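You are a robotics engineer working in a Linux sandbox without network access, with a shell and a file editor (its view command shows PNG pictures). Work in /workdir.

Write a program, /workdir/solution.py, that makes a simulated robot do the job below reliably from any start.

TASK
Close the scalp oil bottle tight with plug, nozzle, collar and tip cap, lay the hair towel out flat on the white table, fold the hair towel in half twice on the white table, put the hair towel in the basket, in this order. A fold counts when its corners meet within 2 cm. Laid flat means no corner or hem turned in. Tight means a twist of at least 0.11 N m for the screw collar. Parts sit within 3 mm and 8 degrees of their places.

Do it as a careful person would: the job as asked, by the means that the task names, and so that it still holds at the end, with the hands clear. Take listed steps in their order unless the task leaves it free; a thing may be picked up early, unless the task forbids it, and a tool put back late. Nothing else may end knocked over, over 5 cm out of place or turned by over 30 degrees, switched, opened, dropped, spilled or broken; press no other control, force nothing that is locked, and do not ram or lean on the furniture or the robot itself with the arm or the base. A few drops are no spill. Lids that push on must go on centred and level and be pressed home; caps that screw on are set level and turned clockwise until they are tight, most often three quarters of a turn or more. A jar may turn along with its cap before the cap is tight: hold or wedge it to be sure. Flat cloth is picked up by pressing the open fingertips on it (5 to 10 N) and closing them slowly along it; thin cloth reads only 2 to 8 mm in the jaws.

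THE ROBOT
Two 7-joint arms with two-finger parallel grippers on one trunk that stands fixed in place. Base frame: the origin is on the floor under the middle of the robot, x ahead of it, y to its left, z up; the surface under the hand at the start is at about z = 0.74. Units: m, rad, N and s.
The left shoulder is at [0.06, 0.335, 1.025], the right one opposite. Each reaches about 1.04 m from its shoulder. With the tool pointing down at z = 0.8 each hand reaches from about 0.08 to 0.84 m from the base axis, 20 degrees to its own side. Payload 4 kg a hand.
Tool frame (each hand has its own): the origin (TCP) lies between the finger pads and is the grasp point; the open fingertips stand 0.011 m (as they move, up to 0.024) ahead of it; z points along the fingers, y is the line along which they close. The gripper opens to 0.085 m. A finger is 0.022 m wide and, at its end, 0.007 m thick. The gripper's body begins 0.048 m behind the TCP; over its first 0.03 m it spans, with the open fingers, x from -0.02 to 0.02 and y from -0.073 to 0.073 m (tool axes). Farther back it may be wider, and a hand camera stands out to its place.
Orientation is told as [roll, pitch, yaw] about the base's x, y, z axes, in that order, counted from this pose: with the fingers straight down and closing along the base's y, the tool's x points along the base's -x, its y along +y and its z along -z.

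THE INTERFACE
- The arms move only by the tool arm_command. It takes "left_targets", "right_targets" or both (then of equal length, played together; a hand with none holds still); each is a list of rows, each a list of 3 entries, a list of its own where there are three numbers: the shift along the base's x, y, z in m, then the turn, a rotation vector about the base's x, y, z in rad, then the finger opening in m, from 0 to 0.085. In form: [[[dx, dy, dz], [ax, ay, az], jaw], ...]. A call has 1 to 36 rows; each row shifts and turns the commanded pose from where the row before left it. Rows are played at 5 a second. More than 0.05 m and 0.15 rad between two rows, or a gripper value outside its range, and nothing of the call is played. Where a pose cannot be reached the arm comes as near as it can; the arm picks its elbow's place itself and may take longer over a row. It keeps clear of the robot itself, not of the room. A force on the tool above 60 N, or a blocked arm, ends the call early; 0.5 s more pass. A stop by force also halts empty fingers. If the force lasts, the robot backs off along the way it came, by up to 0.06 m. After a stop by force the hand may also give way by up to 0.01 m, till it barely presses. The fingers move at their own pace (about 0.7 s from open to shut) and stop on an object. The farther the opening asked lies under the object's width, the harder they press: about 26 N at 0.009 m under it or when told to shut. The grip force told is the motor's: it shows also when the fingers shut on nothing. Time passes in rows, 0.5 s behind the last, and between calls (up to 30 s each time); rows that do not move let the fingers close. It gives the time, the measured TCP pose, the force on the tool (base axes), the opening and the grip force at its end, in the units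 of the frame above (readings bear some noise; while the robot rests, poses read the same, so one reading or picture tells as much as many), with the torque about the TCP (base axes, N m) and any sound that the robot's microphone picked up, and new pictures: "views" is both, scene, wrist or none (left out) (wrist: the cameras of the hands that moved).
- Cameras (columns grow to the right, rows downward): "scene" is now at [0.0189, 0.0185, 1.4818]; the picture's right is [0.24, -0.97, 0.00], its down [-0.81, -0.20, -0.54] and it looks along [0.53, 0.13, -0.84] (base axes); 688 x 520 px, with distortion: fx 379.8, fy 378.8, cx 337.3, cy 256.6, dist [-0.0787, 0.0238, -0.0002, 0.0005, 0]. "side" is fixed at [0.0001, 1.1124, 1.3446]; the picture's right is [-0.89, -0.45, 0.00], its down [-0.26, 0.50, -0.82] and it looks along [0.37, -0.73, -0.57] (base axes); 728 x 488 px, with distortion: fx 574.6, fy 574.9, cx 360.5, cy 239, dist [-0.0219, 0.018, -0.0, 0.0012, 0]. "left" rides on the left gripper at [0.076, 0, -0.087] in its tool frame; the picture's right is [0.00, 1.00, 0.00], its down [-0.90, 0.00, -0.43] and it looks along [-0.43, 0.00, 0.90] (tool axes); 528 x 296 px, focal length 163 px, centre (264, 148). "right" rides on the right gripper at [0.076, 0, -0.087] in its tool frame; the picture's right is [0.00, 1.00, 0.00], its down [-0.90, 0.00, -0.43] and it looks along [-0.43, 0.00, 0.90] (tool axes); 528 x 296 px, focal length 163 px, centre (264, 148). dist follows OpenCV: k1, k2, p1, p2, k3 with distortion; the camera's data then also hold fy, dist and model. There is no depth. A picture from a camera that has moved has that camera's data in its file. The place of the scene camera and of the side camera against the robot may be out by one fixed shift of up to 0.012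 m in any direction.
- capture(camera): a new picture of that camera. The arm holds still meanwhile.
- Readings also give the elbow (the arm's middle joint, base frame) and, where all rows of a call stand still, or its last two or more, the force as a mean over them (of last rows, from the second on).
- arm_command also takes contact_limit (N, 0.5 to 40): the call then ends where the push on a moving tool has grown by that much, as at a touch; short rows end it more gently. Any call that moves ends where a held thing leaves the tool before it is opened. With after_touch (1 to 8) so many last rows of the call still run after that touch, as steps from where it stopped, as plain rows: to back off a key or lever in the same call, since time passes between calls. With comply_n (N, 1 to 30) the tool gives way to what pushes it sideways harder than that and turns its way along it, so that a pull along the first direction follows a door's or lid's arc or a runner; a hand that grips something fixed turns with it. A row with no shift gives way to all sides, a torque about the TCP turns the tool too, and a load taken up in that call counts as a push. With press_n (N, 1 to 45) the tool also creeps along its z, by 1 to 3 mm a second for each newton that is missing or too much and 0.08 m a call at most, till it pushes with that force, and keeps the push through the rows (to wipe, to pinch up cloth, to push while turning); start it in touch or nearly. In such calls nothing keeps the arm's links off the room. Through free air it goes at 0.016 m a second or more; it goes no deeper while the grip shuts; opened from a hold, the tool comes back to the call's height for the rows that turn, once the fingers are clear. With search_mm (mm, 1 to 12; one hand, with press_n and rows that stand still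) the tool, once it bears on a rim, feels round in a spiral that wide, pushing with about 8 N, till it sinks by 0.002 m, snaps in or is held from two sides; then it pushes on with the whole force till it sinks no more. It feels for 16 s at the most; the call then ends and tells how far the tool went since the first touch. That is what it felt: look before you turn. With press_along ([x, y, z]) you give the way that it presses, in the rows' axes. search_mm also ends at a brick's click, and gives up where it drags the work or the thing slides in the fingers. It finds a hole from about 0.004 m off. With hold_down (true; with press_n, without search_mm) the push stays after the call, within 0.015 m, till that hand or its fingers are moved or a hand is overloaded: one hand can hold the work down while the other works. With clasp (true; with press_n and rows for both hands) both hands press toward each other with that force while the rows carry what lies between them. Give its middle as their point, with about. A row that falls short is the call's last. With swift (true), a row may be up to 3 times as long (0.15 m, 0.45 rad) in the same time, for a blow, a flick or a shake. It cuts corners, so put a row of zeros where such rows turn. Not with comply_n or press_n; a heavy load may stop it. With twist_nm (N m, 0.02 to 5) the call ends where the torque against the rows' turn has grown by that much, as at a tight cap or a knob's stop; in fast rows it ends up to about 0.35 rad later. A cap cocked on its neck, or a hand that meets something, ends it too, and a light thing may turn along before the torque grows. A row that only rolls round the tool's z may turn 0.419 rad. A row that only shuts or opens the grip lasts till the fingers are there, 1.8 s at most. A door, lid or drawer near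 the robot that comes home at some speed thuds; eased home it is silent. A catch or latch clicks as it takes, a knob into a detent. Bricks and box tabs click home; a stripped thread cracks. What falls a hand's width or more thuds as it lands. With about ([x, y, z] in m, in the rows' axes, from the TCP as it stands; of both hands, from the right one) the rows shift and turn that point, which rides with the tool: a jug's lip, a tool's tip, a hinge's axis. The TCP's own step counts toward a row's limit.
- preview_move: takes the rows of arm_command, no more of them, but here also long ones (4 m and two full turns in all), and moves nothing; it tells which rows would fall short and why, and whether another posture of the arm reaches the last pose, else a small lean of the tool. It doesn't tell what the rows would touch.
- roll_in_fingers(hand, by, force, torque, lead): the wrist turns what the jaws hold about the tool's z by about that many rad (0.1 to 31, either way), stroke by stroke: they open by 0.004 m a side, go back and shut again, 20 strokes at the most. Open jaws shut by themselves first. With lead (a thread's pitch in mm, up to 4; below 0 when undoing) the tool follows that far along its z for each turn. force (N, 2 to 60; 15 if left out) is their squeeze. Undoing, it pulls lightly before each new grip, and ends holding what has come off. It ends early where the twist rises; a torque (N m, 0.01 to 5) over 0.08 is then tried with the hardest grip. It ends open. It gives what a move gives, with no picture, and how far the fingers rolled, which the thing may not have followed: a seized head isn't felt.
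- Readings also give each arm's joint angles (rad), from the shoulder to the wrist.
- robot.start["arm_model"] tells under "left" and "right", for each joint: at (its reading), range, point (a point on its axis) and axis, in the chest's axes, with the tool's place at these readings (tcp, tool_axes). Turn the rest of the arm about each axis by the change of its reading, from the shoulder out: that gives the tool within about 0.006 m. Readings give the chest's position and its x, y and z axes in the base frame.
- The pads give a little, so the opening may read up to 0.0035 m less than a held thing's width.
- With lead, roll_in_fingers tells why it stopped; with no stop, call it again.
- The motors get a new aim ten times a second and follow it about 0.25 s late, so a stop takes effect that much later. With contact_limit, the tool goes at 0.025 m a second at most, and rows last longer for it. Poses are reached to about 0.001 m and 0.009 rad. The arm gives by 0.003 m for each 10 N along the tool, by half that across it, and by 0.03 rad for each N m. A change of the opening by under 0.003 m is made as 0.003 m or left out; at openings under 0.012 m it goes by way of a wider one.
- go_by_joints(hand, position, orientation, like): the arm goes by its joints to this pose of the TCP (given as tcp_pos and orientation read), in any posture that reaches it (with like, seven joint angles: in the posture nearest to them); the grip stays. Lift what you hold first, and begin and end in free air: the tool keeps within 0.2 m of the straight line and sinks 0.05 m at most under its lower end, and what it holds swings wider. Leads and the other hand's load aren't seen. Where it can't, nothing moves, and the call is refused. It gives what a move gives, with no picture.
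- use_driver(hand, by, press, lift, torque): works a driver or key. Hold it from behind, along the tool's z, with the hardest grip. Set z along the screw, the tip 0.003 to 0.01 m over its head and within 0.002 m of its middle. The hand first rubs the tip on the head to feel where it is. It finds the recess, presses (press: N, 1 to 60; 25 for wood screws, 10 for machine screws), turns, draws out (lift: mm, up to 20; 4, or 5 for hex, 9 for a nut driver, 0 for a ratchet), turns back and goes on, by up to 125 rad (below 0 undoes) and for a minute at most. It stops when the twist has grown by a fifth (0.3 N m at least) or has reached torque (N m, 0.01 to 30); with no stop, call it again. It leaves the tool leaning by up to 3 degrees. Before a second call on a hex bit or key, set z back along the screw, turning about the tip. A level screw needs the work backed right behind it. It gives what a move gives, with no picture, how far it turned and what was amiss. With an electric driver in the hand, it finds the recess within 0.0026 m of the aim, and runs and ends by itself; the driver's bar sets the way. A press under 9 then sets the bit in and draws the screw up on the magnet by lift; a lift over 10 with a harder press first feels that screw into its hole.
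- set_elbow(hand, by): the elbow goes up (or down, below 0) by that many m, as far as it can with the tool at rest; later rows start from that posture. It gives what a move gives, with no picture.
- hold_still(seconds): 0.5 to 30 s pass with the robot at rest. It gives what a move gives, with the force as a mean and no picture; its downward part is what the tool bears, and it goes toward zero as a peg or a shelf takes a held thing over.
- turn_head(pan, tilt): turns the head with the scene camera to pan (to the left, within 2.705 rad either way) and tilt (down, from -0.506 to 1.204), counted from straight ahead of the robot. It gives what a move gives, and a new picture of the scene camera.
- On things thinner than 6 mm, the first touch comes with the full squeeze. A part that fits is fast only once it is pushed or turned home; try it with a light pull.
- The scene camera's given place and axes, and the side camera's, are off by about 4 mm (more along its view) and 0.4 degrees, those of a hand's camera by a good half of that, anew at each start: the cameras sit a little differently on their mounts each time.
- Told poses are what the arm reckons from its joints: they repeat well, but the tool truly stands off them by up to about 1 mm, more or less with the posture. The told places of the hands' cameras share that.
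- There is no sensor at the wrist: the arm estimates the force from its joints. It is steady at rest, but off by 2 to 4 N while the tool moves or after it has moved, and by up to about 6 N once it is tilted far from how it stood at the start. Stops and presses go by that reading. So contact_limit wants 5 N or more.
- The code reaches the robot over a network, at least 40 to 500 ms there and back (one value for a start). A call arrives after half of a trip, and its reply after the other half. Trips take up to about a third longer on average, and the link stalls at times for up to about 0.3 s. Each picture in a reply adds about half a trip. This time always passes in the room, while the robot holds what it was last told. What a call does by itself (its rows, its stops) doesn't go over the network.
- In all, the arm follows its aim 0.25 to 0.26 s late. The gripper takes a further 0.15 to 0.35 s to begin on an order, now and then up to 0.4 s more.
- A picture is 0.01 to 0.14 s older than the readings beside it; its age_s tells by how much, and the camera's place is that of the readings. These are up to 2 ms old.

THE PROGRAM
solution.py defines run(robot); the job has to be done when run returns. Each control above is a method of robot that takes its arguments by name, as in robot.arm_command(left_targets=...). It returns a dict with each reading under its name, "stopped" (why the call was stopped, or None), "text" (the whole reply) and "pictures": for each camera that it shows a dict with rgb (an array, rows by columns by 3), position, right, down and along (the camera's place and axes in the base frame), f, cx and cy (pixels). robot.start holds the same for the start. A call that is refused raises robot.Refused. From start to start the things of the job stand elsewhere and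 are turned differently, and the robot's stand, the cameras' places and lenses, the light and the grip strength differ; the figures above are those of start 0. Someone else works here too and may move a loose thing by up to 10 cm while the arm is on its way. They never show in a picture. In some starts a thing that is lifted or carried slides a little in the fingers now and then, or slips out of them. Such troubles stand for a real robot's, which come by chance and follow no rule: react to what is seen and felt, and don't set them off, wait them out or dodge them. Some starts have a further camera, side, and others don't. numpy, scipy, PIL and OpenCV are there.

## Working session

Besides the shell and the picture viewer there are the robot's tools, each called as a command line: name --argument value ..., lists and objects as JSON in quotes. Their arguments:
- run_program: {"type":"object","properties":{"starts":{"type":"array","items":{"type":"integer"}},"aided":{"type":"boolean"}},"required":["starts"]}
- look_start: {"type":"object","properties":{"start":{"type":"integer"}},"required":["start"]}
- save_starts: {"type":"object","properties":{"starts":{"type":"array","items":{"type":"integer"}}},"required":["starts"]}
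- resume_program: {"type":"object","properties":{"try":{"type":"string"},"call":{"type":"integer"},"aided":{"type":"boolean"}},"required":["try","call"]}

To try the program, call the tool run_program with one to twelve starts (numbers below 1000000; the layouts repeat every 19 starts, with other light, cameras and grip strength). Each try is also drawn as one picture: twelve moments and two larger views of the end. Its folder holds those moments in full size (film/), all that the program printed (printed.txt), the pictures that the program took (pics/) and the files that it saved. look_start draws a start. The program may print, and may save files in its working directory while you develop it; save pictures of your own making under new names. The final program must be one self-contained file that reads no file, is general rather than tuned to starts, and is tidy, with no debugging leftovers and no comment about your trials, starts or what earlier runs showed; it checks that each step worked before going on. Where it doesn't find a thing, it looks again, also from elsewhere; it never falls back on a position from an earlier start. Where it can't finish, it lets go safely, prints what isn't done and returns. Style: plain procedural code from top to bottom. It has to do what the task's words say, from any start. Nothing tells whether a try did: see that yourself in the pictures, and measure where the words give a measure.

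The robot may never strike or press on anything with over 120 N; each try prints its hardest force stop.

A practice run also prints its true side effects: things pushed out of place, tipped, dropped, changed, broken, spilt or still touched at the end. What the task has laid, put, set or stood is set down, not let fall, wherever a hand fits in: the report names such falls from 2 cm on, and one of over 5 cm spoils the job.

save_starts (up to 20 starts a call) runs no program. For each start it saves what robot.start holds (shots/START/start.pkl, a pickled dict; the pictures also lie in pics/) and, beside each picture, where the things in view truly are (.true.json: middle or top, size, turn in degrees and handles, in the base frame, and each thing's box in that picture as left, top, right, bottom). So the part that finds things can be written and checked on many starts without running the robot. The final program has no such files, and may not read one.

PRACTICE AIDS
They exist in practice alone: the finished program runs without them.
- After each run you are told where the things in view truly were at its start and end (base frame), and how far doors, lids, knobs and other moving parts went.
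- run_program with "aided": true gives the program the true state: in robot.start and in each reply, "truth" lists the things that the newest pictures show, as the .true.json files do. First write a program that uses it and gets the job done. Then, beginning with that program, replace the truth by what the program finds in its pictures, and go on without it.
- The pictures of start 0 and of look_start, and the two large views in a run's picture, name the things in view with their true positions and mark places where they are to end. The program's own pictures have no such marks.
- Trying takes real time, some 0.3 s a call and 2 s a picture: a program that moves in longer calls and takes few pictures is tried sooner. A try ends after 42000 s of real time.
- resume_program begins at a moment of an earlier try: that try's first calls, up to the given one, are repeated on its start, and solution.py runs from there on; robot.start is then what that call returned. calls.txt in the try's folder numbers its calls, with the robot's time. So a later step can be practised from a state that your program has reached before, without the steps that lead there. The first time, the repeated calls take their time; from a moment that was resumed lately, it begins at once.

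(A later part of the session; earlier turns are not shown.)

```bash
cd /workdir && cat dev/s1.py && cat tools/t43.py tools/final.py
```

```text
"""Closes the scalp oil bottle, then lays the hair towel out flat, folds it twice and puts it in the basket.

Places are in the base frame, in m and rad. The left hand fits the bottle's parts while the right one holds the bottle.
The towel is taken up and trailed out until it lies flat; each fold is aimed at the corners that the hands' cameras see.
"""
import itertools

import cv2
import numpy as np
from scipy import ndimage, optimize
from scipy.spatial.transform import Rotation

HANDS = ("left", "right")
SHOULDER = {"left": np.array([0.06, 0.335, 1.025]), "right": np.array([0.06, -0.335, 1.025])}
DOWN = np.diag([-1.0, 1.0, -1.0])
OPEN = 0.085
LEVEL_ARM = [0.6, 1.3, -0.55, 2.3, 0.3, -1.5, 0.6]
LENS = np.array([0.076, 0.0, -0.087])
LENS_AXES = np.array([[0.0, 1.0, 0.0], [-0.903, 0.0, -0.43], [-0.43, 0.0, 0.903]])

TABLE, TRAY_FLOOR, CLEAR = 0.74, 0.744, 0.93
CELL = 0.002

# Tones are limits of lightness, redness and blueness. Step is how much yellower a dish is than the table.
DISHES = {
    "tray": dict(sides=(0.22, 0.13), rim=0.748, step=0.3, tones=[(4.6, 6), (-0.05, 0.22), (-1, -0.2)]),
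    "basket": dict(sides=(0.31, 0.23), rim=0.785, step=0.05, tones=[(4.6, 6), (-1.5, 0.1), (-0.25, 0.06)]),
}

# Width is what the fingers grip, tips is how high over the thing's foot they end, and seat is how high over the bottle's
# foot a part's foot sits. Disc and ring are the height and radius of its coloured face and of its sharpest round edge.
RED, GREEN = [(3, 6), (0.5, 3), (-0.6, 0.3)], [(4, 6), (-2, -0.2), (-1.2, -0.2)]
BLACK, PALE = [(2, 4.55), (-0.2, 0.4), (-0.8, 0.3)], [(4.6, 6), (-0.15, 0.2), (-0.35, 0.2)]
AMBER = [(4.3, 6), (0.19, 0.5), (-1.2, -0.3)]
ROUND = {
    "bottle": dict(width=0.042, tips=0.04, seat=0.0, height=0.1, disc=(0.072, 0.021), ring=(0.1, 0.0105), tones=AMBER),
    "plug": dict(width=0.011, tips=0.012, seat=0.091, height=0.019, disc=(0.01, 0.01), ring=(0.01, 0.01), tones=RED),
    "nozzle": dict(width=0.017, tips=0.004, seat=0.102, height=0.038, disc=(0.005, 0.01), ring=(0.002, 0.011), tones=PALE),
    "collar": dict(width=0.03, tips=0.008, seat=0.0895, height=0.019, disc=(0.015, 0.015), ring=(0.019, 0.015), tones=BLACK),
    "cap": dict(width=0.014, tips=0.0075, seat=0.131, height=0.016, disc=(0.012, 0.007), ring=(0.016, 0.007), tones=GREEN),
    "closed bottle": dict(width=0.03, tips=0.0975, seat=0.0, height=0.147, disc=(0.143, 0.007), ring=(0.1085, 0.015), tones=GREEN),
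}
PARTS = ("plug", "nozzle", "collar", "cap")

# The towel's sides, and how far from a side hem the fingers pinch and how much of the cloth stays beyond them.
LONG, SHORT = 0.454, 0.297
SLANT = np.arctan2(SHORT, LONG)
INSET, FLAP = 0.027, 0.035

# For one, two and four layers: the opening, the press, the TCP's height, the tilt that puts the outer finger on the table
# and the least width at which they count as held.
PINCHES = {1: (0.058, 8, 0.031, 0.0, 0.0015), 2: (0.06, 11, 0.034, 0.06, 0.003), 4: (0.066, 15, 0.047, 0.24, 0.008)}

# The towel after no, one and two folds and in the basket: its sides along x and y, the slack on them, how far its outline
# may stray from them, where it lies from the towel's place and the height from which it is looked at.
SHAPES = (dict(sides=[LONG, SHORT], slack=0.012, gap=0.012, middle=(0, 0), height=1.12),
          dict(sides=[0.222, 0.302], slack=0.011, gap=0.016, middle=(-0.08, 0), height=1.02),
          dict(sides=[0.227, 0.154], slack=0.015, gap=0.016, middle=(-0.08, 0.07), height=0.98),
          dict(sides=[0.224, 0.15], slack=0.02, gap=0.02))

now = {}
place = {}
jaws = {"left": OPEN, "right": OPEN}
stretch = {"left": 0.722, "right": 0.722}
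mounts = {}
whites = {}


# Geometry

def rot(vector):
    return Rotation.from_rotvec(vector).as_matrix()


def unit(vector):
    return np.asarray(vector, float) / (np.linalg.norm(vector) + 1e-12)


def heading(vector):
    return float(np.arctan2(vector[1], vector[0]))


def toward(angle):
    return np.array([np.cos(angle), np.sin(angle)])


def across(vector):
    return np.array([-vector[1], vector[0]])


def spun(vector, angle):
    return rot([0, 0, angle])[:2, :2] @ vector


def nearest_turn(angle, wanted, period=2 * np.pi):
    return angle + period * np.round((wanted - angle) / period)


def least_gap(points, others):
    return np.linalg.norm(np.reshape(points, (-1, 1, 2)) - np.reshape(others, (-1, 2)), axis=2).min(initial=1.0)


def at_height(xy, z):
    return np.concatenate([xy, np.full((*xy.shape[:-1], 1), z)], -1)


def grid(middle, size, cell=CELL, turn=0.0):
    steps = np.arange(-size / 2, size / 2, cell)
    return middle + steps[:, None, None] * toward(turn) + steps[:, None] * across(toward(turn))


# Pictures

def table_colour(rgb):
    """The colour in which a camera shows the white table, the palest part of its picture, even if most of it is burnt out."""
    pale = rgb.min(2)
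    usable = rgb[(pale > 0.7 * np.percentile(pale, 92)) & (rgb.max(2) < 253)]
    return np.median(usable / usable[:, 2:], axis=0) * np.percentile(rgb[..., 2], 92)


def mount_error(picture):
    """How far a hand's camera sits off its told place, in its own axes, from the edges of the open finger pads."""
    tip, root, near, far, inner, middle, outer = 0.0098, -0.0246, 0.0098, -0.0095, 0.0423, 0.0454, 0.0506
    edges = np.array([[(near, inner, tip), (near, outer, tip)], [(near, middle, root), (near, outer, root)],
                      [(near, middle, tip), (near, middle, root)], [(near, outer, tip), (near, outer, root)],
                      [(far, inner, tip), (far, inner, root)], [(near, inner, tip), (far, inner, tip)]])
    edges = (np.concatenate([edges, edges * [1, -1, 1]]) - LENS) @ LENS_AXES.T
    points = edges[:, :1] + np.linspace(0.15, 0.85, 12)[:, None] * (edges[:, 1:] - edges[:, :1])
    light = np.sqrt(picture["rgb"].mean(2) + 4.0)
    slopes = [ndimage.gaussian_filter(light, 1.0, order=order) for order in ((0, 1), (1, 0))]

    def misfit(error):
        seen = points - error
        at = picture["f"] * seen[..., :2] / seen[..., 2:] + [picture["cx"] - 0.5, picture["cy"] - 0.5]
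        slope = np.stack([ndimage.map_coordinates(part, [at[..., 1], at[..., 0]], order=1).mean(1) for part in slopes], 1)
        along = at[:, -1] - at[:, 0]
        steep = np.abs(slope[:, 0] * along[:, 1] - slope[:, 1] * along[:, 0]) / np.linalg.norm(along, axis=1)
        return -np.sum(np.log(steep + 0.15))

    steps = np.arange(-0.006, 0.0061, 0.001)
    return refined(misfit, np.array(min(itertools.product(steps, steps, 1.5 * steps), key=misfit)))


def refined(misfit, first):
    simplex = first + 0.0006 * np.eye(len(first) + 1, len(first))
    return optimize.minimize(misfit, first, method="Nelder-Mead", options={"initial_simplex": simplex, "xatol": 2e-5}).x


def sample(picture, xy, z):
    """The colours that a hand's camera shows at places of one height; NaN where it doesn't show them."""
    seen = (at_height(xy, z) - picture["position"]) @ picture["axes"].T
    scale = picture["f"] / np.where(seen[..., 2] > 0.01, seen[..., 2], np.nan)
    at = np.nan_to_num([picture["cy"] + scale * seen[..., 1] - 0.5, picture["cx"] + scale * seen[..., 0] - 0.5], nan=-9)
    return np.stack([ndimage.map_coordinates(picture["rgb"][..., i], at, float, order=1, cval=np.nan) for i in range(3)], -1)


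def tones(rgb):
    """Lightness, redness and blueness, as logarithms."""
    red, green, blue = np.moveaxis(np.log(rgb + 12.0), -1, 0)
    return np.stack([green, red - green, blue - green], -1)


def within(tone, limits):
    low, high = np.transpose(limits)
    return ((low < tone) & (tone < high)).all(-1)


def front_edge(picture, behind):
    """The x of the table's front edge: the farthest long step from dark to white before a place. Or None."""
    xy = grid(behind - [0.15, 0], 0.5)
    light = np.nan_to_num(sample(picture, xy, TABLE)[..., 2] / 200, nan=2)
    step = np.median((light[6:] - light[:-6]) * (np.abs(light[6:] - 1) < 0.4), axis=1)
    steep = xy[3:-3, 0, 0][step > max(0.15, 0.5 * step.max())]
    return steep[steep > steep[-1] - 0.02].mean() if len(steep) else None


def find_dish(picture, dish, middle, size):
    """The middle and heading of the tray or the basket: a rectangle that is yellower than what lies round it. Or None."""
    cell, best, found = 0.004, 0.42, None
    half = np.round(np.array(dish["sides"]) / 2 / cell).astype(int)
    for turn in np.radians(np.arange(-90, 90, 2)):
        xy = grid(middle, size, cell, turn)
        tone = tones(sample(picture, xy, dish["rim"]))
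        floor = ndimage.uniform_filter(1.0 * within(tone, dish["tones"]), 2 * half - 6)
        blue, sides = ndimage.gaussian_filter(tone[..., 2], 1.2), []
        for axis, way in itertools.product((0, 1), (1, -1)):
            step = np.nan_to_num(np.roll(blue, -2 * way, axis) - np.roll(blue, 2 * way, axis))
            side = ndimage.uniform_filter1d(np.tanh(step / dish["step"]), 2 * half[1 - axis] - 10, 1 - axis)
            sides.append(np.roll(side, -way * half[axis], axis).clip(0))
        score = floor * np.sqrt(np.mean(sides, 0) * np.sort(sides, 0)[1])
        if score.max() > best:
            best, found = score.max(), (xy[np.unravel_index(score.argmax(), score.shape)], turn)
    log("   dish", dish["sides"], found, round(best, 2))
    return found


def find_round(picture, thing, foot, middle, size):
    """The place of the bottle or a part: a disc of its size and colour, with other colours on all sides. Or None."""
    z, radius = thing["disc"]
    xy, offsets = grid(middle, size, 0.001), grid(np.zeros(2), 0.07, 0.001)
    before_fingers = dict(picture, rgb=picture["rgb"][:round(picture["cy"] + 0.08 * picture["f"])])
    tone = tones(sample(before_fingers, xy, foot + z))
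    own, apart = 1.0 * within(tone, thing["tones"]), np.linalg.norm(offsets, axis=2)
    disc, ring = apart < radius, (apart > radius + 0.003) & (apart < radius + 0.012)
    sides = [ring & (offsets @ way > 0.7 * apart) for way in toward(np.arange(8) * np.pi / 4).T]
    like_it = np.max([cv2.filter2D(own + np.isnan(tone[..., 0]), -1, side / side.sum()) for side in sides], 0)
    score = cv2.filter2D(own, -1, disc / disc.sum()) - like_it
    log("   round", thing["width"], round(score.max(), 2), xy[np.unravel_index(score.argmax(), score.shape)].round(4))
    return xy[np.unravel_index(score.argmax(), score.shape)] if score.max() > 0.4 else None


def round_middle(picture, thing, foot, near):
    """The middle of a round thing seen from straight above, and the share of its edges that run round it."""
    z, radius = thing["ring"]
    rings = np.arange(0.45 * radius, radius + 0.003, 0.0005)[:, None, None] * toward(np.arange(48) * np.pi / 24).T

    def edges(xy):
        return np.nan_to_num(np.diff(tones(sample(picture, xy + rings, foot + z)), axis=0)) * [0.5, 1, 1]

    def blur(xy):
        return -np.sum(edges(xy).mean(axis=1) ** 2)

    best = refined(blur, min(grid(near, 0.012, 0.0015).reshape(-1, 2), key=blur))
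    return best, -blur(best) / (np.sum((edges(best) ** 2).mean(axis=1)) + 1e-9)
# stow pinch summary (first pinch on the table)
import re,sys,glob,numpy as np
for r in sys.argv[1:]:
  for d in sorted(glob.glob('/workdir/runs/%s_start*'%r)):
    try: L=open(d+'/log.txt').read().split('\n')
    except OSError: continue
    for i,l in enumerate(L):
        if 'PINCHED S' not in l: continue
        cs=lambda s: np.array(eval(re.search(r'\[\[.*?\]\]',s)[0]))
        before=next(cs(x) for x in L[i::-1] if re.match(r'\s+look \d+ \S+ \[\[',x))
        order=np.argsort(before[:,2]); b=before[order]
        if b[0,2]>745: continue
        p=cs(l)[order]; tcp=np.array(eval(re.search(r'tcp (\[.*?\])',l)[1])); w=float(re.search(r' w (\S+)',l)[1])
        ws=[re.search(r'\], (0\.\d+), \[',x)[1] for x in L[i:i+6] if x.startswith('carry')]
        after=next((cs(x)[order] for x in L[i:] if 'LEFT S' in x),None)
        land=next((x for x in L[i:] if 'LANDED S' in x),None)
        sp=lambda c: np.linalg.norm(c[:,None,:2]-c[:,:2],axis=2).max()
        u=np.array([np.cos(-.43),np.sin(-.43)]); v=np.array([-u[1],u[0]])
        f=lambda a: np.round(a).astype(int).tolist()
        print(d.split('/')[-1].replace('_start',' '),re.search(r'PINCHED (\S+)',l)[1],'z',tcp[2]-740,'w %.1f'%(w*1e3),ws and round(float(ws[-1])*1e3,1),'side',f((b[:,:2]-tcp[:2])@v),'moved',f((p-b)[:,:2]@u),'pz',f(p[:,2]-740),'landz',land and f(cs(land)[order][:,2]-eval(re.search(r'tcp (\[.*?\])',land)[1])[2]),'| %.0f -> %s'%(sp(b),after is not None and round(sp(after))))
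import re
src=''.join(open('/workdir/dev/s%d.py'%i).read() for i in range(1,6))
out=''.join(l for l in src.splitlines(True) if not re.match(r'\s*(log|show|watch|shortfall|measured|carried|seen|peek|where|corners)\(',l))
out=re.sub(r'\n{4,}','\n\n\n',out)
compile(out,'s','exec'); assert 'V[' not in out and 'truth' not in out
open('/workdir/solution.py','w').write(out)
```

```bash
cd /workdir && for d in runs/065_start*; do echo "== $d"; grep -E "START|ACTION|FLAT|FOLD|MEET|behind|PINCHED S|CYCLE|STOWED|TAKE OUT|MISSED|RECOVER|CAP" $d/log.txt | sed -E 's/PINCHED (S[A-Za-z]*).*/P:\1/; s/ACTION //; s/   behind (l|r)[a-z]* ([0-9.]{1,4})[0-9]*/b\1=\2/; s/(FOLD[12]|FLAT) ([0-9]+).*/\1@\2/; s/hem (-?[0-9.]+) (T|F)[a-z]* .*/hem\1\2/' | tr '\n' ' '; echo; done
```

```text
== runs/065_start147
START 2 tip diagonal hem0.0F hem-1.6T FLAT@183 FOLD1@225 bl=0.0 br=0.0 FOLD2@256 MEET True    P:SEc br=0.0 MISSED    P:SAc br=0.0 MISSED    P:SBc br=0.0 MISSED    P:SDc br=0.0 MISSED    P:SA br=0.0 STOWED True 399.6 3417 TAKE OUT 5 RECOVER tip tip diagonal hem0.0F tip tip diagonal hem0.0F CAP 
== runs/065_start148
START 0 tip diagonal hem0.0F hem-1.6T FLAT@167 FOLD1@204 bl=0.0 br=0.0 FOLD2@234 MEET True    P:SAc br=0.0 MISSED    P:SBc br=0.0 MISSED    P:SEc br=0.0 MISSED    P:SDc br=0.0 MISSED    P:SA br=0.0 STOWED True 369.3 3194 TAKE OUT 5 RECOVER tip tip tip tip diagonal hem0.0F hem-1.6T FLAT@700 CAP 
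== runs/065_start149
START 0 tip diagonal hem0.0F hem-1.6T FLAT@169 FOLD1@206 bl=0.0 br=0.0 FOLD2@239 MEET True    P:SAc br=0.0 MISSED    P:SBc br=0.0 MISSED    P:SEc br=0.0 MISSED    P:SDc br=0.0 MISSED    P:SA br=0.0 STOWED True 379.4 3111 TAKE OUT 5 RECOVER tip diagonal hem0.0F hem-1.6T FLAT@580 FOLD1@625 bl=0.0 br=0.0 FOLD2@656 MEET True    P:SA br=0.0 STOWED True 697.9 6183 
== runs/065_start150
START 3 tip diagonal hem0.0F hem-1.6T FLAT@168 FOLD1@205 bl=0.0 br=0.0 FOLD2@236 MEET True    P:SBc br=0.0 MISSED    P:SAc br=0.0 MISSED    P:SEc br=0.0 MISSED    P:SDc br=0.0 MISSED    P:SB br=0.0 STOWED True 369.8 3065 TAKE OUT 5 RECOVER tip tip tip tip diagonal tip diagonal tip diagonal CAP 
== runs/065_start151
START 1 tip diagonal hem0.0F hem-1.6T FLAT@168 FOLD1@207 bl=0.0 br=0.0 FOLD2@239 MEET True    P:SBc br=0.0 MISSED    P:SEc br=0.0 MISSED    P:SAc br=0.0 MISSED    P:SDc br=0.0 MISSED    P:SB br=0.25 STOWED True 383.8 3254 TAKE OUT 5 RECOVER tip tip tip tip tip diagonal hem0.0F CAP 
== runs/065_start152
START 3 tip diagonal hem0.0F hem-1.6T FLAT@175 FOLD1@217 bl=0.0 br=0.0 FOLD2@252 MEET True    P:SBc br=0.0 MISSED    P:SAc br=0.0 MISSED    P:SEc br=0.0 MISSED    P:SDc br=0.0 MISSED    P:SB br=0.0 STOWED True 405.7 3369 TAKE OUT 5 RECOVER tip diagonal tip diagonal hem0.0F hem-1.6T FLAT@695 FOLD1@742 bl=0.0 br=0.0 CAP 
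== runs/065_start156
START 3 tip diagonal hem0.0F hem-1.6T FLAT@173 FOLD1@211 bl=0.0 br=0.0 FOLD2@241 MEET True    P:SBc br=0.0 MISSED    P:SAc br=0.0 MISSED    P:SEc br=0.0 MISSED    P:SDc br=0.0 MISSED    P:SB br=0.0 STOWED True 386.3 3154 TAKE OUT 5 RECOVER tip tip tip tip tip tip tip diagonal hem0.0F CAP 
== runs/065_start158
START 1 tip diagonal hem0.0F hem-1.6T hem0.0T FLAT@222 FOLD1@264 bl=0.0 br=0.0 FOLD2@294 MEET True    P:SBc br=0.0 MISSED    P:SEc br=0.0 MISSED    P:SAc br=0.0 MISSED    P:SDc br=0.0 MISSED    P:SB br=0.0 STOWED True 430.9 3614 TAKE OUT 5 RECOVER tip diagonal hem0.0F hem-1.6T FLAT@642 FOLD1@681 bl=0.0 br=0.0 FOLD2@711 MEET True    P:SB br=0.0 CAP 
== runs/065_start160
START 2 tip diagonal hem0.0F hem-1.6T FLAT@180 FOLD1@226 bl=0.0 br=0.0 FOLD2@258 MEET True    P:SEc br=0.0 MISSED    P:SAc br=0.0 MISSED    P:SBc br=0.0 MISSED    P:SDc br=0.0 MISSED    P:SA br=0.54 MISSED tip tip tip diagonal hem0.0T hem-1.6T FLAT@668 FOLD1@713 bl=0.0 br=0.0 FOLD2@747 MEET True CAP 
== runs/065_start173
START 2 tip diagonal hem0.0F hem-1.6T FLAT@179 FOLD1@218 bl=0.0 br=0.0 FOLD2@253 MEET True    P:SEc br=0.0 MISSED    P:SAc br=0.0 MISSED    P:SBc br=0.31 MISSED    P:SDc br=0.0 MISSED    P:SA MISSED    P:SA MISSED    P:SA MISSED    P:SA MISSED tip tip tip tip tip tip tip tip CAP 
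== runs/065_start176
START 1 tip diagonal hem0.0F hem-1.6T hem0.0T FLAT@214 FOLD1@258 bl=0.0 br=0.0 FOLD2@291 MEET True    P:SBc br=0.0 MISSED    P:SEc br=0.0 MISSED    P:SAc br=0.0 MISSED    P:SDc br=0.0 MISSED    P:SB br=0.0 STOWED True 438.7 3629 TAKE OUT 5 RECOVER tip tip tip tip tip tip CAP 
== runs/065_start183
START 0 tip diagonal hem0.0F hem-1.6T FLAT@166 FOLD1@210 bl=0.0 br=0.0 FOLD2@242 MEET True    P:SAc br=0.0 MISSED    P:SBc br=0.0 MISSED    P:SEc br=0.0 MISSED    P:SDc br=0.0 MISSED    P:SA br=0.0 STOWED True 378.6 3170 TAKE OUT 5 RECOVER tip tip tip tip diagonal hem0.0F hem-1.6T hem0.0T CAP 
```

```bash
cd /workdir && python3 tools/t43.py 065
```

```text
065 147 SEc z 31.0 w 14.4 13.3 side [3, 12, 12, 1] moved [58, 64, 64, 36] pz [4, 6, 3, 50] landz None | 17 -> 19
065 147 SAc z 32.0 w 14.0 12.3 side [0, 8, 7, -8] moved [56, 56, 59, 39] pz [4, 12, 7, 56] landz None | 16 -> 19
065 147 SBc z 32.0 w 12.7 12.3 side [1, 12, 10, -5] moved [55, 57, 63, 43] pz [3, 7, 6, 63] landz None | 17 -> 19
065 147 SDc z 34.0 w 11.6 11.2 side [9, 17, 19, 1] moved [50, 45, 48, 46] pz [13, 15, 17, 55] landz None | 18 -> 19
065 147 SA z 32.0 w 11.6 10.8 side [7, 17, 13, -2] moved [51, 52, 55, 40] pz [18, 15, 19, 56] landz None | 19 -> 19
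065 148 SAc z 32.0 w 17.3 15.2 side [-1, 9, 1, -6] moved [47, 53, 54, 40] pz [4, 13, 10, 54] landz None | 15 -> 24
065 148 SBc z 32.0 w 16.1 15.2 side [7, 16, 13, 0] moved [52, 49, 52, 43] pz [5, 15, 10, 51] landz None | 16 -> 24
065 148 SEc z 31.0 w 16.8 15.6 side [5, 18, 15, 3] moved [46, 49, 53, 35] pz [5, 7, 10, 53] landz None | 16 -> 24
065 148 SDc z 33.0 w 15.6 14.0 side [3, 17, 13, -1] moved [38, 42, 44, 38] pz [5, 11, 20, 37] landz None | 18 -> 24
065 148 SA z 22.0 w 53.6 12.4 side [2, 16, 12, 1] moved [-2, -2, -3, -3] pz [4, 8, 15, 27] landz None | 17 -> 24
065 149 SAc z 32.0 w 13.3 11.9 side [8, 17, 12, -3] moved [48, 52, 44, 43] pz [6, 12, 21, 59] landz None | 21 -> 24
065 149 SBc z 32.0 w 13.9 13.3 side [10, 18, 18, -7] moved [58, 59, 50, 51] pz [7, 11, 30, 66] landz None | 25 -> 24
065 149 SEc z 31.0 w 13.3 12.5 side [7, 17, 15, -8] moved [51, 56, 44, 44] pz [7, 10, 31, 62] landz None | 26 -> 24
065 149 SDc z 33.0 w 12.5 11.9 side [10, 22, 19, -2] moved [47, 54, 46, 45] pz [9, 11, 28, 54] landz None | 25 -> 24
065 149 SA z 32.0 w 12.8 11.6 side [12, 22, 20, -1] moved [51, 56, 40, 44] pz [14, 15, 49, 52] landz None | 25 -> 24
065 149 SA z 34.0 w 12.5 11.6 side [7, 16, 15, 0] moved [50, 54, 51, 41] pz [10, 10, 33, 55] landz None | 21 -> 22
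065 150 SBc z 32.0 w 13.5 12.7 side [1, 8, 7, 0] moved [60, 69, 66, 43] pz [3, 4, 6, 64] landz None | 12 -> 33
065 150 SAc z 31.0 w 12.4 11.9 side [13, -9, 12, 3] moved [41, 16, 52, 38] pz [3, 3, 11, 62] landz None | 43 -> 33
065 150 SEc z 30.0 w 14.0 12.4 side [-9, 16, 14, 3] moved [29, 60, 56, 40] pz [3, 5, 16, 63] landz None | 38 -> 33
065 150 SDc z 33.0 w 11.6 10.8 side [3, 18, 19, 5] moved [44, 50, 47, 40] pz [9, 11, 15, 51] landz None | 16 -> 33
065 150 SB z 31.0 w 14.3 13.2 side [6, 19, 18, 4] moved [57, 61, 61, 42] pz [2, 10, 5, 64] landz None | 16 -> 33
065 151 SBc z 31.0 w 15.1 13.7 side [6, 16, 7, -5] moved [47, 53, 45, 43] pz [5, 9, 32, 41] landz None | 21 -> 24
065 151 SEc z 30.0 w 14.4 13.0 side [7, 16, 8, -8] moved [51, 54, 43, 45] pz [5, 14, 48, 61] landz None | 25 -> 24
065 151 SAc z 31.0 w 13.7 12.2 side [9, 23, 12, -3] moved [47, 54, 43, 45] pz [6, 8, 50, 59] landz None | 26 -> 24
065 151 SDc z 32.0 w 14.0 13.3 side [8, 24, 13, -3] moved [42, 47, 42, 44] pz [7, 10, 30, 53] landz None | 27 -> 24
065 151 SB z 31.0 w 15.8 13.7 side [12, 28, 17, 5] moved [40, 43, 51, 34] pz [2, 2, 7, 55] landz None | 24 -> 24
065 152 SBc z 30.0 w 14.8 13.7 side [1, 15, 10, 6] moved [58, 64, 60, 41] pz [3, 4, 5, 61] landz None | 15 -> 20
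065 152 SAc z 31.0 w 13.3 11.5 side [13, 18, 9, 7] moved [52, 47, 32, 42] pz [8, 11, 6, 63] landz None | 25 -> 20
065 152 SEc z 30.0 w 12.9 11.8 side [22, 17, 26, 10] moved [57, 16, 39, 45] pz [6, 9, 61, 68] landz None | 46 -> 20
065 152 SDc z 31.0 w 14.4 13.3 side [12, 25, 23, 9] moved [44, 49, 46, 45] pz [8, 11, 18, 55] landz None | 17 -> 20
065 152 SB z 31.0 w 14.8 11.8 side [13, 27, 24, 11] moved [55, 60, 51, 44] pz [1, 5, 33, 65] landz None | 17 -> 20
065 156 SBc z 31.0 w 14.8 13.3 side [5, 18, 13, 5] moved [50, 55, 51, 44] pz [6, 11, 26, 40] landz None | 15 -> 14
065 156 SAc z 31.0 w 14.8 13.5 side [9, 21, 18, 6] moved [44, 48, 41, 40] pz [6, 11, 30, 35] landz None | 15 -> 14
065 156 SEc z 30.0 w 13.5 12.7 side [10, 23, 21, 11] moved [54, 58, 38, 38] pz [6, 10, 58, 59] landz None | 14 -> 14
065 156 SDc z 32.0 w 13.5 12.7 side [9, 26, 22, 10] moved [41, 48, 45, 46] pz [6, 13, 25, 53] landz None | 18 -> 14
065 156 SB z 33.0 w 14.3 13.3 side [10, 26, 22, 12] moved [55, 59, 51, 41] pz [8, 11, 26, 65] landz None | 16 -> 14
065 158 SBc z 31.0 w 15.2 14.4 side [7, 14, 11, 7] moved [60, 64, 61, 34] pz [6, 7, 6, 52] landz None | 18 -> 22
065 158 SEc z 30.0 w 14.4 14.0 side [10, 15, 14, 2] moved [59, 64, 62, 38] pz [5, 5, 4, 59] landz None | 15 -> 22
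065 158 SAc z 31.0 w 12.3 11.6 side [10, 17, 13, 2] moved [45, 52, 51, 39] pz [6, 13, 18, 54] landz None | 15 -> 22
065 158 SDc z 34.0 w 12.0 11.6 side [11, 19, 15, 3] moved [46, 51, 47, 41] pz [10, 17, 24, 54] landz None | 18 -> 22
065 158 SB z 30.0 w 12.3 11.6 side [17, 22, 17, 2] moved [56, 58, 49, 40] pz [7, 11, 30, 57] landz None | 21 -> 22
065 158 SB z 31.0 w 16.0 14.8 side [6, 17, 16, 16] moved [58, 64, 63, 55] pz [6, 4, 5, 15] landz None | 13 -> False
065 160 SEc z 30.0 w 12.4 11.6 side [4, 15, 15, 3] moved [56, 64, 56, 38] pz [3, 3, 22, 57] landz None | 16 -> 24
065 160 SAc z 30.0 w 13.2 12.4 side [7, 16, 17, 4] moved [54, 58, 53, 42] pz [5, 14, 21, 58] landz None | 15 -> 24
065 160 SBc z 31.0 w 12.8 12.4 side [7, 18, 16, 2] moved [60, 62, 56, 46] pz [4, 10, 29, 64] landz None | 17 -> 24
065 160 SDc z 32.0 w 11.6 11.2 side [7, 19, 19, 3] moved [43, 52, 37, 40] pz [7, 17, 52, 51] landz None | 19 -> 24
065 160 SA z 31.0 w 12.0 11.6 side [11, 22, 22, 5] moved [45, 41, 46, 42] pz [8, 10, 53, 53] landz None | 20 -> 24
065 173 SEc z 31.0 w 15.1 13.1 side [6, 15, 9, 2] moved [52, 57, 54, 39] pz [4, 10, 9, 53] landz None | 19 -> 21
065 173 SAc z 31.0 w 14.0 13.1 side [9, 18, 15, 2] moved [52, 53, 54, 38] pz [5, 10, 9, 56] landz None | 18 -> 21
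065 173 SBc z 31.0 w 12.8 12.1 side [9, 18, 17, 2] moved [44, 59, 62, 42] pz [2, 6, 6, 63] landz None | 18 -> 21
065 173 SDc z 32.0 w 12.1 11.2 side [17, 26, 23, 7] moved [54, 24, 39, 38] pz [11, 23, 24, 60] landz None | 31 -> 21
065 173 SA z 192.0 w 66.4 [] side [18, 27, 22, 8] moved [0, 0, 0, 0] pz [3, 8, 14, 25] landz None | 21 -> 21
065 173 SA z 195.0 w 66.4 [] side [21, 30, 25, 12] moved [0, 0, 0, 0] pz [3, 8, 14, 25] landz None | 21 -> 21
065 173 SA z 191.0 w 66.4 [] side [18, 27, 21, 8] moved [0, 0, 0, 0] pz [3, 8, 14, 25] landz None | 21 -> 21
065 173 SA z 195.0 w 66.4 [] side [23, 32, 26, 13] moved [0, 0, 0, 0] pz [3, 8, 14, 25] landz None | 21 -> 21
065 176 SBc z 34.0 w 12.7 12.1 side [-9, 2, 12, -1] moved [55, 61, 60, 36] pz [7, 7, 11, 59] landz None | 22 -> 21
065 176 SEc z 32.0 w 12.7 12.1 side [-9, 4, 13, -1] moved [52, 57, 57, 37] pz [6, 6, 15, 62] landz None | 22 -> 21
065 176 SAc z 33.0 w 12.4 11.5 side [-9, 3, 12, -2] moved [48, 55, 52, 40] pz [8, 8, 16, 57] landz None | 22 -> 21
065 176 SDc z 33.0 w 12.4 12.1 side [-8, 6, 12, -3] moved [44, 45, 48, 38] pz [7, 11, 16, 52] landz None | 21 -> 21
065 176 SB z 32.0 w 13.6 12.7 side [6, -7, 12, -3] moved [54, 54, 57, 40] pz [12, 6, 13, 59] landz None | 19 -> 21
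065 183 SAc z 30.0 w 16.4 12.3 side [4, 12, 16, 11] moved [55, 60, 48, 43] pz [5, 5, 47, 59] landz None | 13 -> 22
065 183 SBc z 31.0 w 14.4 13.7 side [5, 15, 18, 9] moved [55, 61, 50, 40] pz [5, 6, 31, 64] landz None | 14 -> 22
065 183 SEc z 30.0 w 15.2 11.6 side [7, 19, 22, 12] moved [50, 58, 53, 35] pz [5, 6, 18, 57] landz None | 15 -> 22
065 183 SDc z 32.0 w 12.0 11.2 side [11, 22, 26, 14] moved [45, 55, 49, 40] pz [6, 9, 16, 55] landz None | 15 -> 22
065 183 SA z 31.0 w 14.8 13.7 side [11, 23, 26, 13] moved [52, 43, 49, 38] pz [3, 1, 22, 55] landz None | 15 -> 22
```

```bash
cd /workdir && grep -n -A8 "PINCHED SDc" runs/065_start173/log.txt | cut -c1-260; echo ...; awk '/PINCHED SDc/{f=1} f' runs/065_start173/log.txt | sed -n 9,40p | cut -c1-260
```

```text
130:   PINCHED SDc tcp [305.0, 310.0, 772.0] w 0.0121 341.9 [[309, 333, 764], [313, 330, 763], [311, 325, 751], [307, 319, 800]] 0.23 top 0.8
131-SHORT 343.4 right [0.299, 0.309, 0.795, -2.066, 0.0, -0.0] [-0.002, -0.002, -0.013, 0.003, -0.007, 0.01] [1.21, 1.155, -0.003, 0.749, -0.005, 1.246, -0.129]
132-carry 343.4 [([0.296, 0.307, 0.782, -2.063, -0.007, 0.01], 0.0112, [2.0, 0.0, -0.3])]
133-   carried 343.4 [[300, 330, 775], [302, 327, 773], [300, 322, 761], [303, 314, 811]] 0.23 top 0.811
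134-   behind right 0.0
135-MISSED
136-   look 11 351.1 [[249, 354, 754], [251, 359, 748], [249, 350, 743], [252, 338, 765]] 0.26 top 0.773
137-   quad [[238, 204], [468, 212], [470, 360], [253, 358]] tips [([0.24, 0.205], 1.5), ([0.467, 0.216], 1.74), ([0.47, 0.353], 1.7), ([0.251, 0.352], 1.74)] hems []
138-shape? 2 [0.231 0.149 0.217 0.155] 0.0075
...
shape? 2 [0.231 0.149 0.217 0.155] 0.0075
   dish (0.31, 0.23) (array([ 0.44377321, -0.13931106]), np.float64(0.0)) 0.75
   look 12 354.9 [[249, 354, 754], [251, 359, 748], [249, 350, 743], [252, 338, 765]] 0.26 top 0.773
   quad [[248, 196], [474, 199], [474, 259], [235, 259]] tips [([0.472, 0.206], 1.78), ([0.473, 0.257], 1.62), ([0.243, 0.255], 1.57)] hems []
   in basket? 0.28300000000000036
SHORT 359.4 right [0.267, 0.327, 0.85, -2.102, -0.122, -0.207] [0.002, -0.006, 0.082, 0.024, 0.015, -0.005] [1.368, 1.169, 0.061, 0.264, 0.176, 1.765, -0.251] right hand out of reach, approached as far as the arm can: row 12 (row 12: the arm would meet the oth
   PINCHED SA tcp [269.0, 321.0, 932.0] w 0.0664 359.4 [[249, 354, 754], [251, 359, 748], [249, 350, 743], [252, 338, 765]] 0.26 top 0.773
MISSED
   LEFT SA tcp [269.0, 321.0, 1032.0] w 0.0583 362.8 [[249, 354, 754], [251, 359, 748], [249, 350, 743], [252, 338, 765]] 0.26 top 0.773
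   dish (0.31, 0.23) (array([ 0.45577321, -0.13931106]), np.float64(0.0)) 0.68
   look 13 366.4 [[249, 354, 754], [251, 359, 748], [249, 350, 743], [252, 338, 765]] 0.26 top 0.773
   quad [[247, 196], [474, 199], [474, 259], [241, 259]] tips [([0.472, 0.205], 1.76), ([0.472, 0.258], 1.63), ([0.246, 0.256], 1.59)] hems []
   in basket? 0.2830000000000005
   look 14 371.0 [[249, 354, 754], [251, 359, 748], [249, 350, 743], [252, 338, 765]] 0.26 top 0.773
   quad [[237, 205], [468, 212], [470, 361], [253, 358]] tips [([0.24, 0.206], 1.48), ([0.467, 0.217], 1.74), ([0.469, 0.354], 1.71), ([0.251, 0.353], 1.73)] hems []
shape? 2 [0.231 0.149 0.217 0.154] 0.0071
   dish (0.31, 0.23) (array([ 0.44377321, -0.13931106]), np.float64(0.0)) 0.75
   look 15 374.8 [[249, 354, 754], [251, 359, 748], [249, 350, 743], [252, 338, 765]] 0.26 top 0.773
   quad [[249, 197], [474, 200], [474, 259], [235, 259]] tips [([0.472, 0.258], 1.63), ([0.244, 0.256], 1.57)] hems []
   in basket? 0.28300000000000036
SHORT 380.0 right [0.266, 0.327, 0.85, -2.102, -0.122, -0.207] [0.008, -0.012, 0.085, 0.008, 0.016, 0.002] [1.353, 1.133, 0.017, 0.332, 0.211, 1.73, -0.269] right hand out of reach, approached as far as the arm can: row 13 (row 13: the arm would meet the other
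   PINCHED SA tcp [274.0, 315.0, 935.0] w 0.0664 380.0 [[249, 354, 754], [251, 359, 748], [249, 350, 743], [252, 338, 765]] 0.26 top 0.773
MISSED
   LEFT SA tcp [272.0, 315.0, 1033.0] w 0.0583 384.1 [[249, 354, 754], [251, 359, 748], [249, 350, 743], [252, 338, 765]] 0.26 top 0.773
   dish (0.31, 0.23) (array([ 0.45577321, -0.13931106]), np.float64(0.0)) 0.72
   look 16 387.7 [[249, 354, 754], [251, 359, 748], [249, 350, 743], [252, 338, 765]] 0.26 top 0.773
   quad [[246, 196], [475, 199], [471, 259], [239, 259]] tips [([0.473, 0.257], 1.63), ([0.245, 0.255], 1.61)] hems []
   in basket? 0.2830000000000005
   look 17 392.3 [[249, 354, 754], [251, 359, 748], [249, 350, 743], [252, 338, 765]] 0.26 top 0.773
   quad [[238, 204], [468, 212], [470, 362], [253, 358]] tips [([0.241, 0.204], 1.49), ([0.468, 0.218], 1.74), ([0.468, 0.354], 1.71), ([0.251, 0.353], 1.74)] hems []
shape? 2 [0.231 0.15  0.218 0.155] 0.0077
   dish (0.31, 0.23) (array([ 0.44377321, -0.13931106]), np.float64(0.0)) 0.76
```

```bash
cd /workdir && awk '/TAKE OUT/{f=1} f' runs/065_start176/log.txt | cut -c1-230 | head -90; cat tools/looks.py; ls runs/065_start176
```

```text
TAKE OUT 5
pinched t 449.4 r 3736 r [0.6193, -0.066, 0.7791, -2.377, 0.0119, -0.0052] F [-1.7, 0.4, 10.8] w 0.0121 43.0
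SHORT 450.4 right [0.618, -0.067, 0.795, -2.377, 0.0, -0.0] [-0.001, -0.001, -0.006, -0.005, -0.005, 0.002] [0.44, 0.976, 0.002, 1.138, 0.003, 1.033, 0.319]
carry 450.4 [([0.617, -0.068, 0.789, -2.382, -0.005, 0.002], 0.0115, [-2.1, 0.7, 0.3])]
   carried 450.4 None None top None
RECOVER
carry 459.6 [([0.419, 0.297, 1.281, -2.381, 0.609, -0.346], 0.0109, [-1.4, -1.3, 0.3])]
SHORT 466.7 right [0.782, 0.184, 0.775, -2.384, 0.339, -0.471] [-0.0, 0.003, 0.011, 0.002, 0.013, -0.002] [0.604, 1.354, -0.066, 0.452, 0.061, 0.749, 0.129]
carry 466.7 [([0.782, 0.188, 0.786, -2.382, 0.352, -0.473], 0.0105, [-4.2, -0.8, 11.0])]
SHORT 471.5 right [0.783, 0.188, 0.889, -2.385, 0.364, -0.502] [-0.002, -0.003, -0.014, -0.002, -0.015, 0.002] [0.611, 1.234, -0.054, 0.452, 0.07, 0.848, 0.112]
   dish (0.31, 0.23) (array([ 0.54719725, -0.0893429 ]), np.float64(0.0)) 0.78
   look 15 474.6 [[659, 291, 760], [655, 256, 748], [635, 295, 743], [653, 281, 770]] 0.25 top 0.788
   quad [[576, 151], [778, 99], [790, 227], [639, 295]] tips [([0.591, 0.161], 1.91), ([0.784, 0.108], 1.53), ([0.784, 0.23], 2.16), ([0.657, 0.29], 1.76)] hems []
   in basket? 0.2642684233059891
   look 16 478.8 [[659, 291, 760], [655, 256, 748], [635, 295, 743], [653, 281, 770]] 0.25 top 0.788
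   quad [[584, 150], [803, 97], [857, 207], [639, 304]] tips [([0.595, 0.156], 1.85), ([0.81, 0.107], 1.94), ([0.857, 0.21], 1.37), ([0.638, 0.293], 1.72)] hems []
shape? 0 [0.226 0.122 0.239 0.163] 0.0129
ACTION tip
pinched t 490.9 r 4201 l [0.8229, 0.1935, 0.77, -2.9285, 0.0488, -0.2023] F [-1.2, 1.7, 8.4] w 0.0081 42.7
SHORT 492.8 left [0.819, 0.191, 0.795, -2.928, -0.033, -0.177] [-0.002, -0.002, -0.009, 0.001, -0.003, 0.006] [0.155, 1.304, -0.145, 0.419, 0.143, 1.248, -0.428]
carry 492.8 [([0.817, 0.19, 0.786, -2.928, -0.036, -0.171], 0.0081, [0.3, 0.1, -0.3])]
   carried 492.8 None None top None
carry 499.7 [([0.35, 0.089, 1.25, -2.814, -0.112, -0.12], 0.0077, [0.4, 0.5, -0.4])]
carry 513.9 [([0.799, 0.38, 0.775, -2.806, 0.001, -0.08], 0.0077, [0.7, -0.7, -0.1])]
   look 17 520.8 [[610, 396, 743], [632, 343, 743], [588, 331, 743], [598, 401, 744]] 0.27 top 0.781
   quad [[590, 215], [812, 269], [813, 406], [599, 404]] tips [([0.601, 0.226], 1.69), ([0.821, 0.281], 1.83), ([0.817, 0.4], 1.28), ([0.603, 0.401], 1.74)] hems []
shape? 0 [0.228 0.137 0.214 0.189] 0.0154
ACTION tip
pinched t 535.2 r 4675 l [0.6273, 0.2582, 0.7762, -5.3832, -0.0016, 0.0012] F [-0.9, -0.1, 10.3] w 0.0105 41.8
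carry 536.2 [([0.626, 0.259, 0.789, -5.384, -0.002, 0.001], 0.0096, [0.2, -0.8, -0.4])]
   carried 536.2 None None top None
carry 545.4 [([0.35, 0.087, 1.251, -2.563, -0.102, -0.125], 0.0084, [0.6, 0.8, -1.4])]
SHORT 559.4 left [0.798, 0.381, 0.775, -2.565, 0.005, -0.08] [0.001, -0.002, 0.007, 0.003, -0.002, -0.002] [-0.117, 1.314, -0.281, 0.415, 0.278, 1.346, -0.576]
carry 559.4 [([0.799, 0.378, 0.782, -2.561, 0.003, -0.082], 0.0084, [-3.4, -1.2, 7.6])]
SHORT 563.9 left [0.8, 0.379, 0.884, -2.563, 0.008, -0.14] [-0.002, 0.001, -0.008, -0.001, 0.004, -0.0] [-0.126, 1.154, -0.278, 0.485, 0.267, 1.379, -0.581]
   look 18 566.7 [[750, 303, 743], [747, 324, 743], [797, 409, 743], [826, 258, 743]] 0.25 top 0.79
   quad [[603, 238], [821, 259], [852, 409], [619, 397]] tips [([0.606, 0.256], 1.71), ([0.821, 0.261], 2.07), ([0.852, 0.409], 1.2), ([0.626, 0.398], 1.92)] hems []
shape? 0 [0.219 0.154 0.233 0.16 ] 0.0162
ACTION tip
pinched t 581.2 r 5178 l [0.641, 0.2816, 0.7716, -5.6352, -0.0004, -0.0028] F [-0.2, 0.4, 8.3] w 0.0105 43.7
carry 582.5 [([0.638, 0.281, 0.79, -5.637, -0.003, 0.001], 0.0099, [0.8, -0.2, -0.7])]
   carried 582.5 None None top None
carry 592.1 [([0.352, 0.088, 1.251, -2.558, -0.11, -0.123], 0.0071, [1.1, 1.4, -1.5])]
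carry 606.2 [([0.798, 0.379, 0.776, -2.561, 0.007, -0.083], 0.0071, [-0.2, -1.1, 1.0])]
   look 19 612.3 [[731, 306, 743], [533, 221, 746], [540, 213, 749], [721, 360, 743]] 0.33 top 0.779
   quad [[584, 166], [859, 355], [753, 460], [519, 293]] tips [([0.537, 0.226], 2.04), ([0.627, 0.192], 2.29), ([0.828, 0.41], 1.69), ([0.743, 0.447], 2.03)] hems []
shape? 0 [0.333 0.149 0.287 0.143] 0.0344
ACTION tip
pinched t 622.3 r 5606 l [0.5764, 0.246, 0.7699, -2.667, -0.0004, -0.0058] F [-0.8, 2.8, 9.3] w 0.0077 31.7
carry 623.5 [([0.573, 0.244, 0.79, -2.667, -0.006, 0.003], 0.0077, [-0.5, 0.2, -1.0])]
   carried 623.5 None None top None
carry 633.1 [([0.35, 0.087, 1.249, -5.709, -0.103, -0.126], 0.0068, [1.2, 0.5, -1.6])]
carry 647.6 [([0.798, 0.379, 0.775, -5.712, 0.002, -0.079], 0.0065, [0.0, -0.2, 2.4])]
   look 20 658.9 [[650, 273, 743], [821, 417, 743], [840, 415, 757], [697, 256, 743]] 0.36 top 0.777
   quad [[622, 166], [827, 308], [830, 478], [501, 284]] tips [([0.527, 0.236], 1.69), ([0.847, 0.416], 1.36), ([0.772, 0.445], 2.23)] hems []
shape? 0 [0.25  0.171 0.382 0.169] 0.0553
ACTION tip
pinched t 669.1 r 6098 l [0.5682, 0.2521, 0.77, -2.723, 0.0031, -0.0118] F [0.9, 0.4, 7.9] w 0.0071 24.7
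carry 670.4 [([0.564, 0.254, 0.79, -2.721, 0.001, 0.004], 0.0071, [0.5, -0.3, -0.2])]
   carried 670.4 None None top None
carry 679.9 [([0.35, 0.087, 1.25, -5.706, -0.105, -0.127], 0.0059, [0.5, 1.0, -1.7])]
carry 693.7 [([0.798, 0.378, 0.776, -5.703, 0.015, -0.077], 0.0047, [-1.2, -0.3, 1.2])]
   look 21 704.6 [[733, 330, 743], [527, 220, 745], [558, 198, 757], [687, 377, 743]] 0.4 top 0.779
   quad [[493, 211], [727, 163], [869, 423], [667, 423]] tips [([0.66, 0.162], 2.27), ([0.847, 0.405], 1.43), ([0.531, 0.226], 1.98)] hems []
shape? 0 [0.239 0.297 0.202 0.274] 0.0406
ACTION tip
pinched t 715.3 r 6527 l [0.5734, 0.237, 0.7698, -2.862, -0.0062, -0.0111] F [2.2, -1.6, 8.0] w 0.0068 28.5
carry 716.5 [([0.57, 0.238, 0.789, -2.864, 0.005, 0.009], 0.0059, [1.5, 0.8, -2.3])]
   carried 716.5 None None top None
CAP
STOP 745.8 stopped in row 23 (left hand): the force on the tool changed by as much as was asked; the commanded pose now lies on the row's line, as far along as the tool got stopped in row 23 (left hand): the force on the tool chan
import sys,glob,cv2,numpy as np
run=sys.argv[1]; starts=sys.argv[2].split(','); size=int(sys.argv[3]) if len(sys.argv)>3 else 260
rows=[]
for s in starts:
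    fs=sorted(glob.glob(f'runs/{run}_start{s}/look*.png'))
    ims=[cv2.resize(cv2.imread(f),(size,size),interpolation=cv2.INTER_AREA) for f in fs]
    if ims: cv2.putText(ims[0],s,(5,20),0,.7,(0,255,255),2)
    rows.append(ims)
n=max(map(len,rows))
im=np.vstack([np.hstack(r+[np.zeros((size,size,3),np.uint8)]*(n-len(r))) for r in rows])
cv2.imwrite('v/a.png',im)
calls.txt
film
film.png
log.txt
look01.png
look02.png
look03.png
look04.png
look05.png
look06.png
look07.png
look08.png
look09.png
look10.png
look11.png
look12.png
look13.png
look14.png
look15.png
look16.png
look17.png
look18.png
look19.png
look20.png
look21.png
pics
printed.txt
solution.py
```

```bash
cd /workdir && grep -E "^SHORT" runs/065_start173/log.txt | grep "would meet" | cut -c1-520 | head -3; grep -h -E "PINCHED S" runs/065_start1*/log.txt | cut -c1-60 | awk 'NR%5==1' | head -14; grep -l "would meet" runs/06[1-5]_start*/log.txt; for s in 150 151 160; do echo == $s; tail -5 runs/065_start$s/log.txt | cut -c1-200; done; cat tools/layouts.json | head -c 1500
```

```text
SHORT 359.4 right [0.267, 0.327, 0.85, -2.102, -0.122, -0.207] [0.002, -0.006, 0.082, 0.024, 0.015, -0.005] [1.368, 1.169, 0.061, 0.264, 0.176, 1.765, -0.251] right hand out of reach, approached as far as the arm can: row 12 (row 12: the arm would meet the other arm; short by 0.007 m and 0.017 rad)
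SHORT 380.0 right [0.266, 0.327, 0.85, -2.102, -0.122, -0.207] [0.008, -0.012, 0.085, 0.008, 0.016, 0.002] [1.353, 1.133, 0.017, 0.332, 0.211, 1.73, -0.269] right hand out of reach, approached as far as the arm can: row 13 (row 13: the arm would meet the other arm; short by 0.016 m and 0.035 rad)
SHORT 400.3 right [0.266, 0.327, 0.85, -2.099, -0.121, -0.207] [0.002, -0.005, 0.081, 0.025, 0.02, -0.01] [1.36, 1.162, -0.038, 0.279, 0.272, 1.751, -0.264] right hand out of reach, approached as far as the arm can: row 13 (row 13: the arm would meet the other arm; short by 0.005 m and 0.017 rad)
   PINCHED SEc tcp [500.0, 308.0, 771.0] w 0.0144 274.3 [[51
   PINCHED SAc tcp [404.0, 372.0, 772.0] w 0.0173 252.2 [[40
   PINCHED SAc tcp [396.0, 257.0, 772.0] w 0.0133 257.7 [[39
   PINCHED SA tcp [398.0, 258.0, 774.0] w 0.0125 675.1 [[396
   PINCHED SB tcp [454.0, 317.0, 771.0] w 0.0143 348.4 [[464
   PINCHED SB tcp [344.0, 225.0, 771.0] w 0.0158 360.9 [[348
   PINCHED SB tcp [358.0, 262.0, 771.0] w 0.0148 381.6 [[364
   PINCHED SB tcp [354.0, 325.0, 773.0] w 0.0143 359.0 [[360
   PINCHED SB tcp [342.0, 283.0, 770.0] w 0.0123 408.7 [[343
   PINCHED SDc tcp [340.0, 222.0, 772.0] w 0.0116 356.7 [[33
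   PINCHED SDc tcp [305.0, 310.0, 772.0] w 0.0121 341.9 [[30
   PINCHED SBc tcp [474.0, 374.0, 774.0] w 0.0127 309.4 [[48
   PINCHED SAc tcp [403.0, 206.0, 770.0] w 0.0164 258.8 [[40
runs/065_start173/log.txt
== 150
SHORT 734.9 right [0.436, 0.084, 0.795, -2.145, 0.0, -0.0] [-0.002, -0.002, -0.006, 0.0, -0.008, 0.01] [0.702, 0.876, -0.236, 1.4, 0.229, 0.904, -0.003]
carry 734.9 [([0.841, 0.32, 0.787, -3.107, -0.002, -0.211], 0.0049, [1.2, 0.6, -0.6]), ([0.434, 0.082, 0.789, -2.145, -0.008, 0.01], 0.0067, [-0.2, 0.9, -1.1])]
   carried 734.9 None None top None
CAP
STOP 750.9 stopped in row 16 (left hand): the force on the tool changed by as much as was asked; the commanded pose now lies on the row's line, as far along as the tool got stopped in row 16 (left han
== 151
   carried 686.8 None None top None
carry 692.5 [([0.806, 0.166, 1.199, -1.569, -0.144, -0.618], 0.0047, [-0.1, -2.8, -0.3]), ([0.821, -0.063, 1.197, -2.184, 0.259, -0.702], 0.0065, [0.4, 3.5, -2.4])]
CAP
STOP 698.6 stopped in row 18 (left hand): the force on the tool changed by as much as was asked; the commanded pose now lies on the row's line, as far along as the tool got stopped in row 18 (left han
STOP 710.1 stopped in row 15 (right hand): the force on the tool changed by as much as was asked; the commanded pose now lies on the row's line, as far along as the tool got stopped in row 15 (right h
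== 160
shape? 2 [0.226 0.152 0.219 0.154] 0.007
   gaps [ 4.   2.5 -1.   0. ] [352.9 245. ]
   STAGGER [10.0, 21.5] 749.4 [[353, 242, 755], [352, 245, 748], [354, 233, 743], [360, 225, 761]] 0.28 top 0.774
MEET True
CAP
{"0": {"scalp oil bottle": {"name": "scalp oil bottle", "centre": [0.564, 0.478, 0.794], "size": [0.042, 0.042, 0.1], "yaw": -93.0, "tilt": 0, "foot_top_z": [0.744, 0.844], "box": [229, 128, 253, 162]}, "nozzle": {"name": "nozzle", "centre": [0.492, 0.452, 0.763], "size": [0.022, 0.022, 0.038], "yaw": -93.0, "tilt": 0, "foot_top_z": [0.744, 0.782], "box": [225, 101, 235, 111]}, "drip plug": {"name": "drip plug", "centre": [0.496, 0.51, 0.753], "size": [0.02, 0.02, 0.019], "yaw": -93.0, "tilt": 0, "foot_top_z": [0.744, 0.763], "box": [252, 104, 262, 113]}, "screw collar": {"name": "screw collar", "centre": [0.431, 0.457, 0.753], "size": [0.03, 0.03, 0.019], "yaw": -93.0, "tilt": 0, "foot_top_z": [0.744, 0.763], "box": [221, 66, 238, 83]}, "tip cap": {"name": "tip cap", "centre": [0.436, 0.513, 0.752], "size": [0.014, 0.014, 0.016], "yaw": -93.0, "tilt": 0, "foot_top_z": [0.744, 0.76], "box": [255, 74, 262, 81]}, "hair towel": {"name": "hair towel", "centre": [0.529, 0.164, 0.766], "corners": [[0.398, 0.239, 0.743], [0.475, 0.095, 0.743], [0.558, 0.068, 0.764], [0.643, 0.24, 0.759]], "top_z": 0.819, "own_corners": [[0.596, 0.236, 0.743], [0.527, 0.178, 0.743], [0.398, 0.239, 0.743], [0.573, 0.116, 0.783]], "lies_open": 0.2, "box": [44, 48, 152, 171]}, "white table": {"name": "white table", "top": [0.665, 0.172, 0.74], "size": [1.18, 0.7], "yaw": 90.0}, "towel basket": {"name": "towel basket", "top": [0.495, -0.188, 0.744], "size": [0.224, 0.304], "yaw": -90.0}, "small yellow tr
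```

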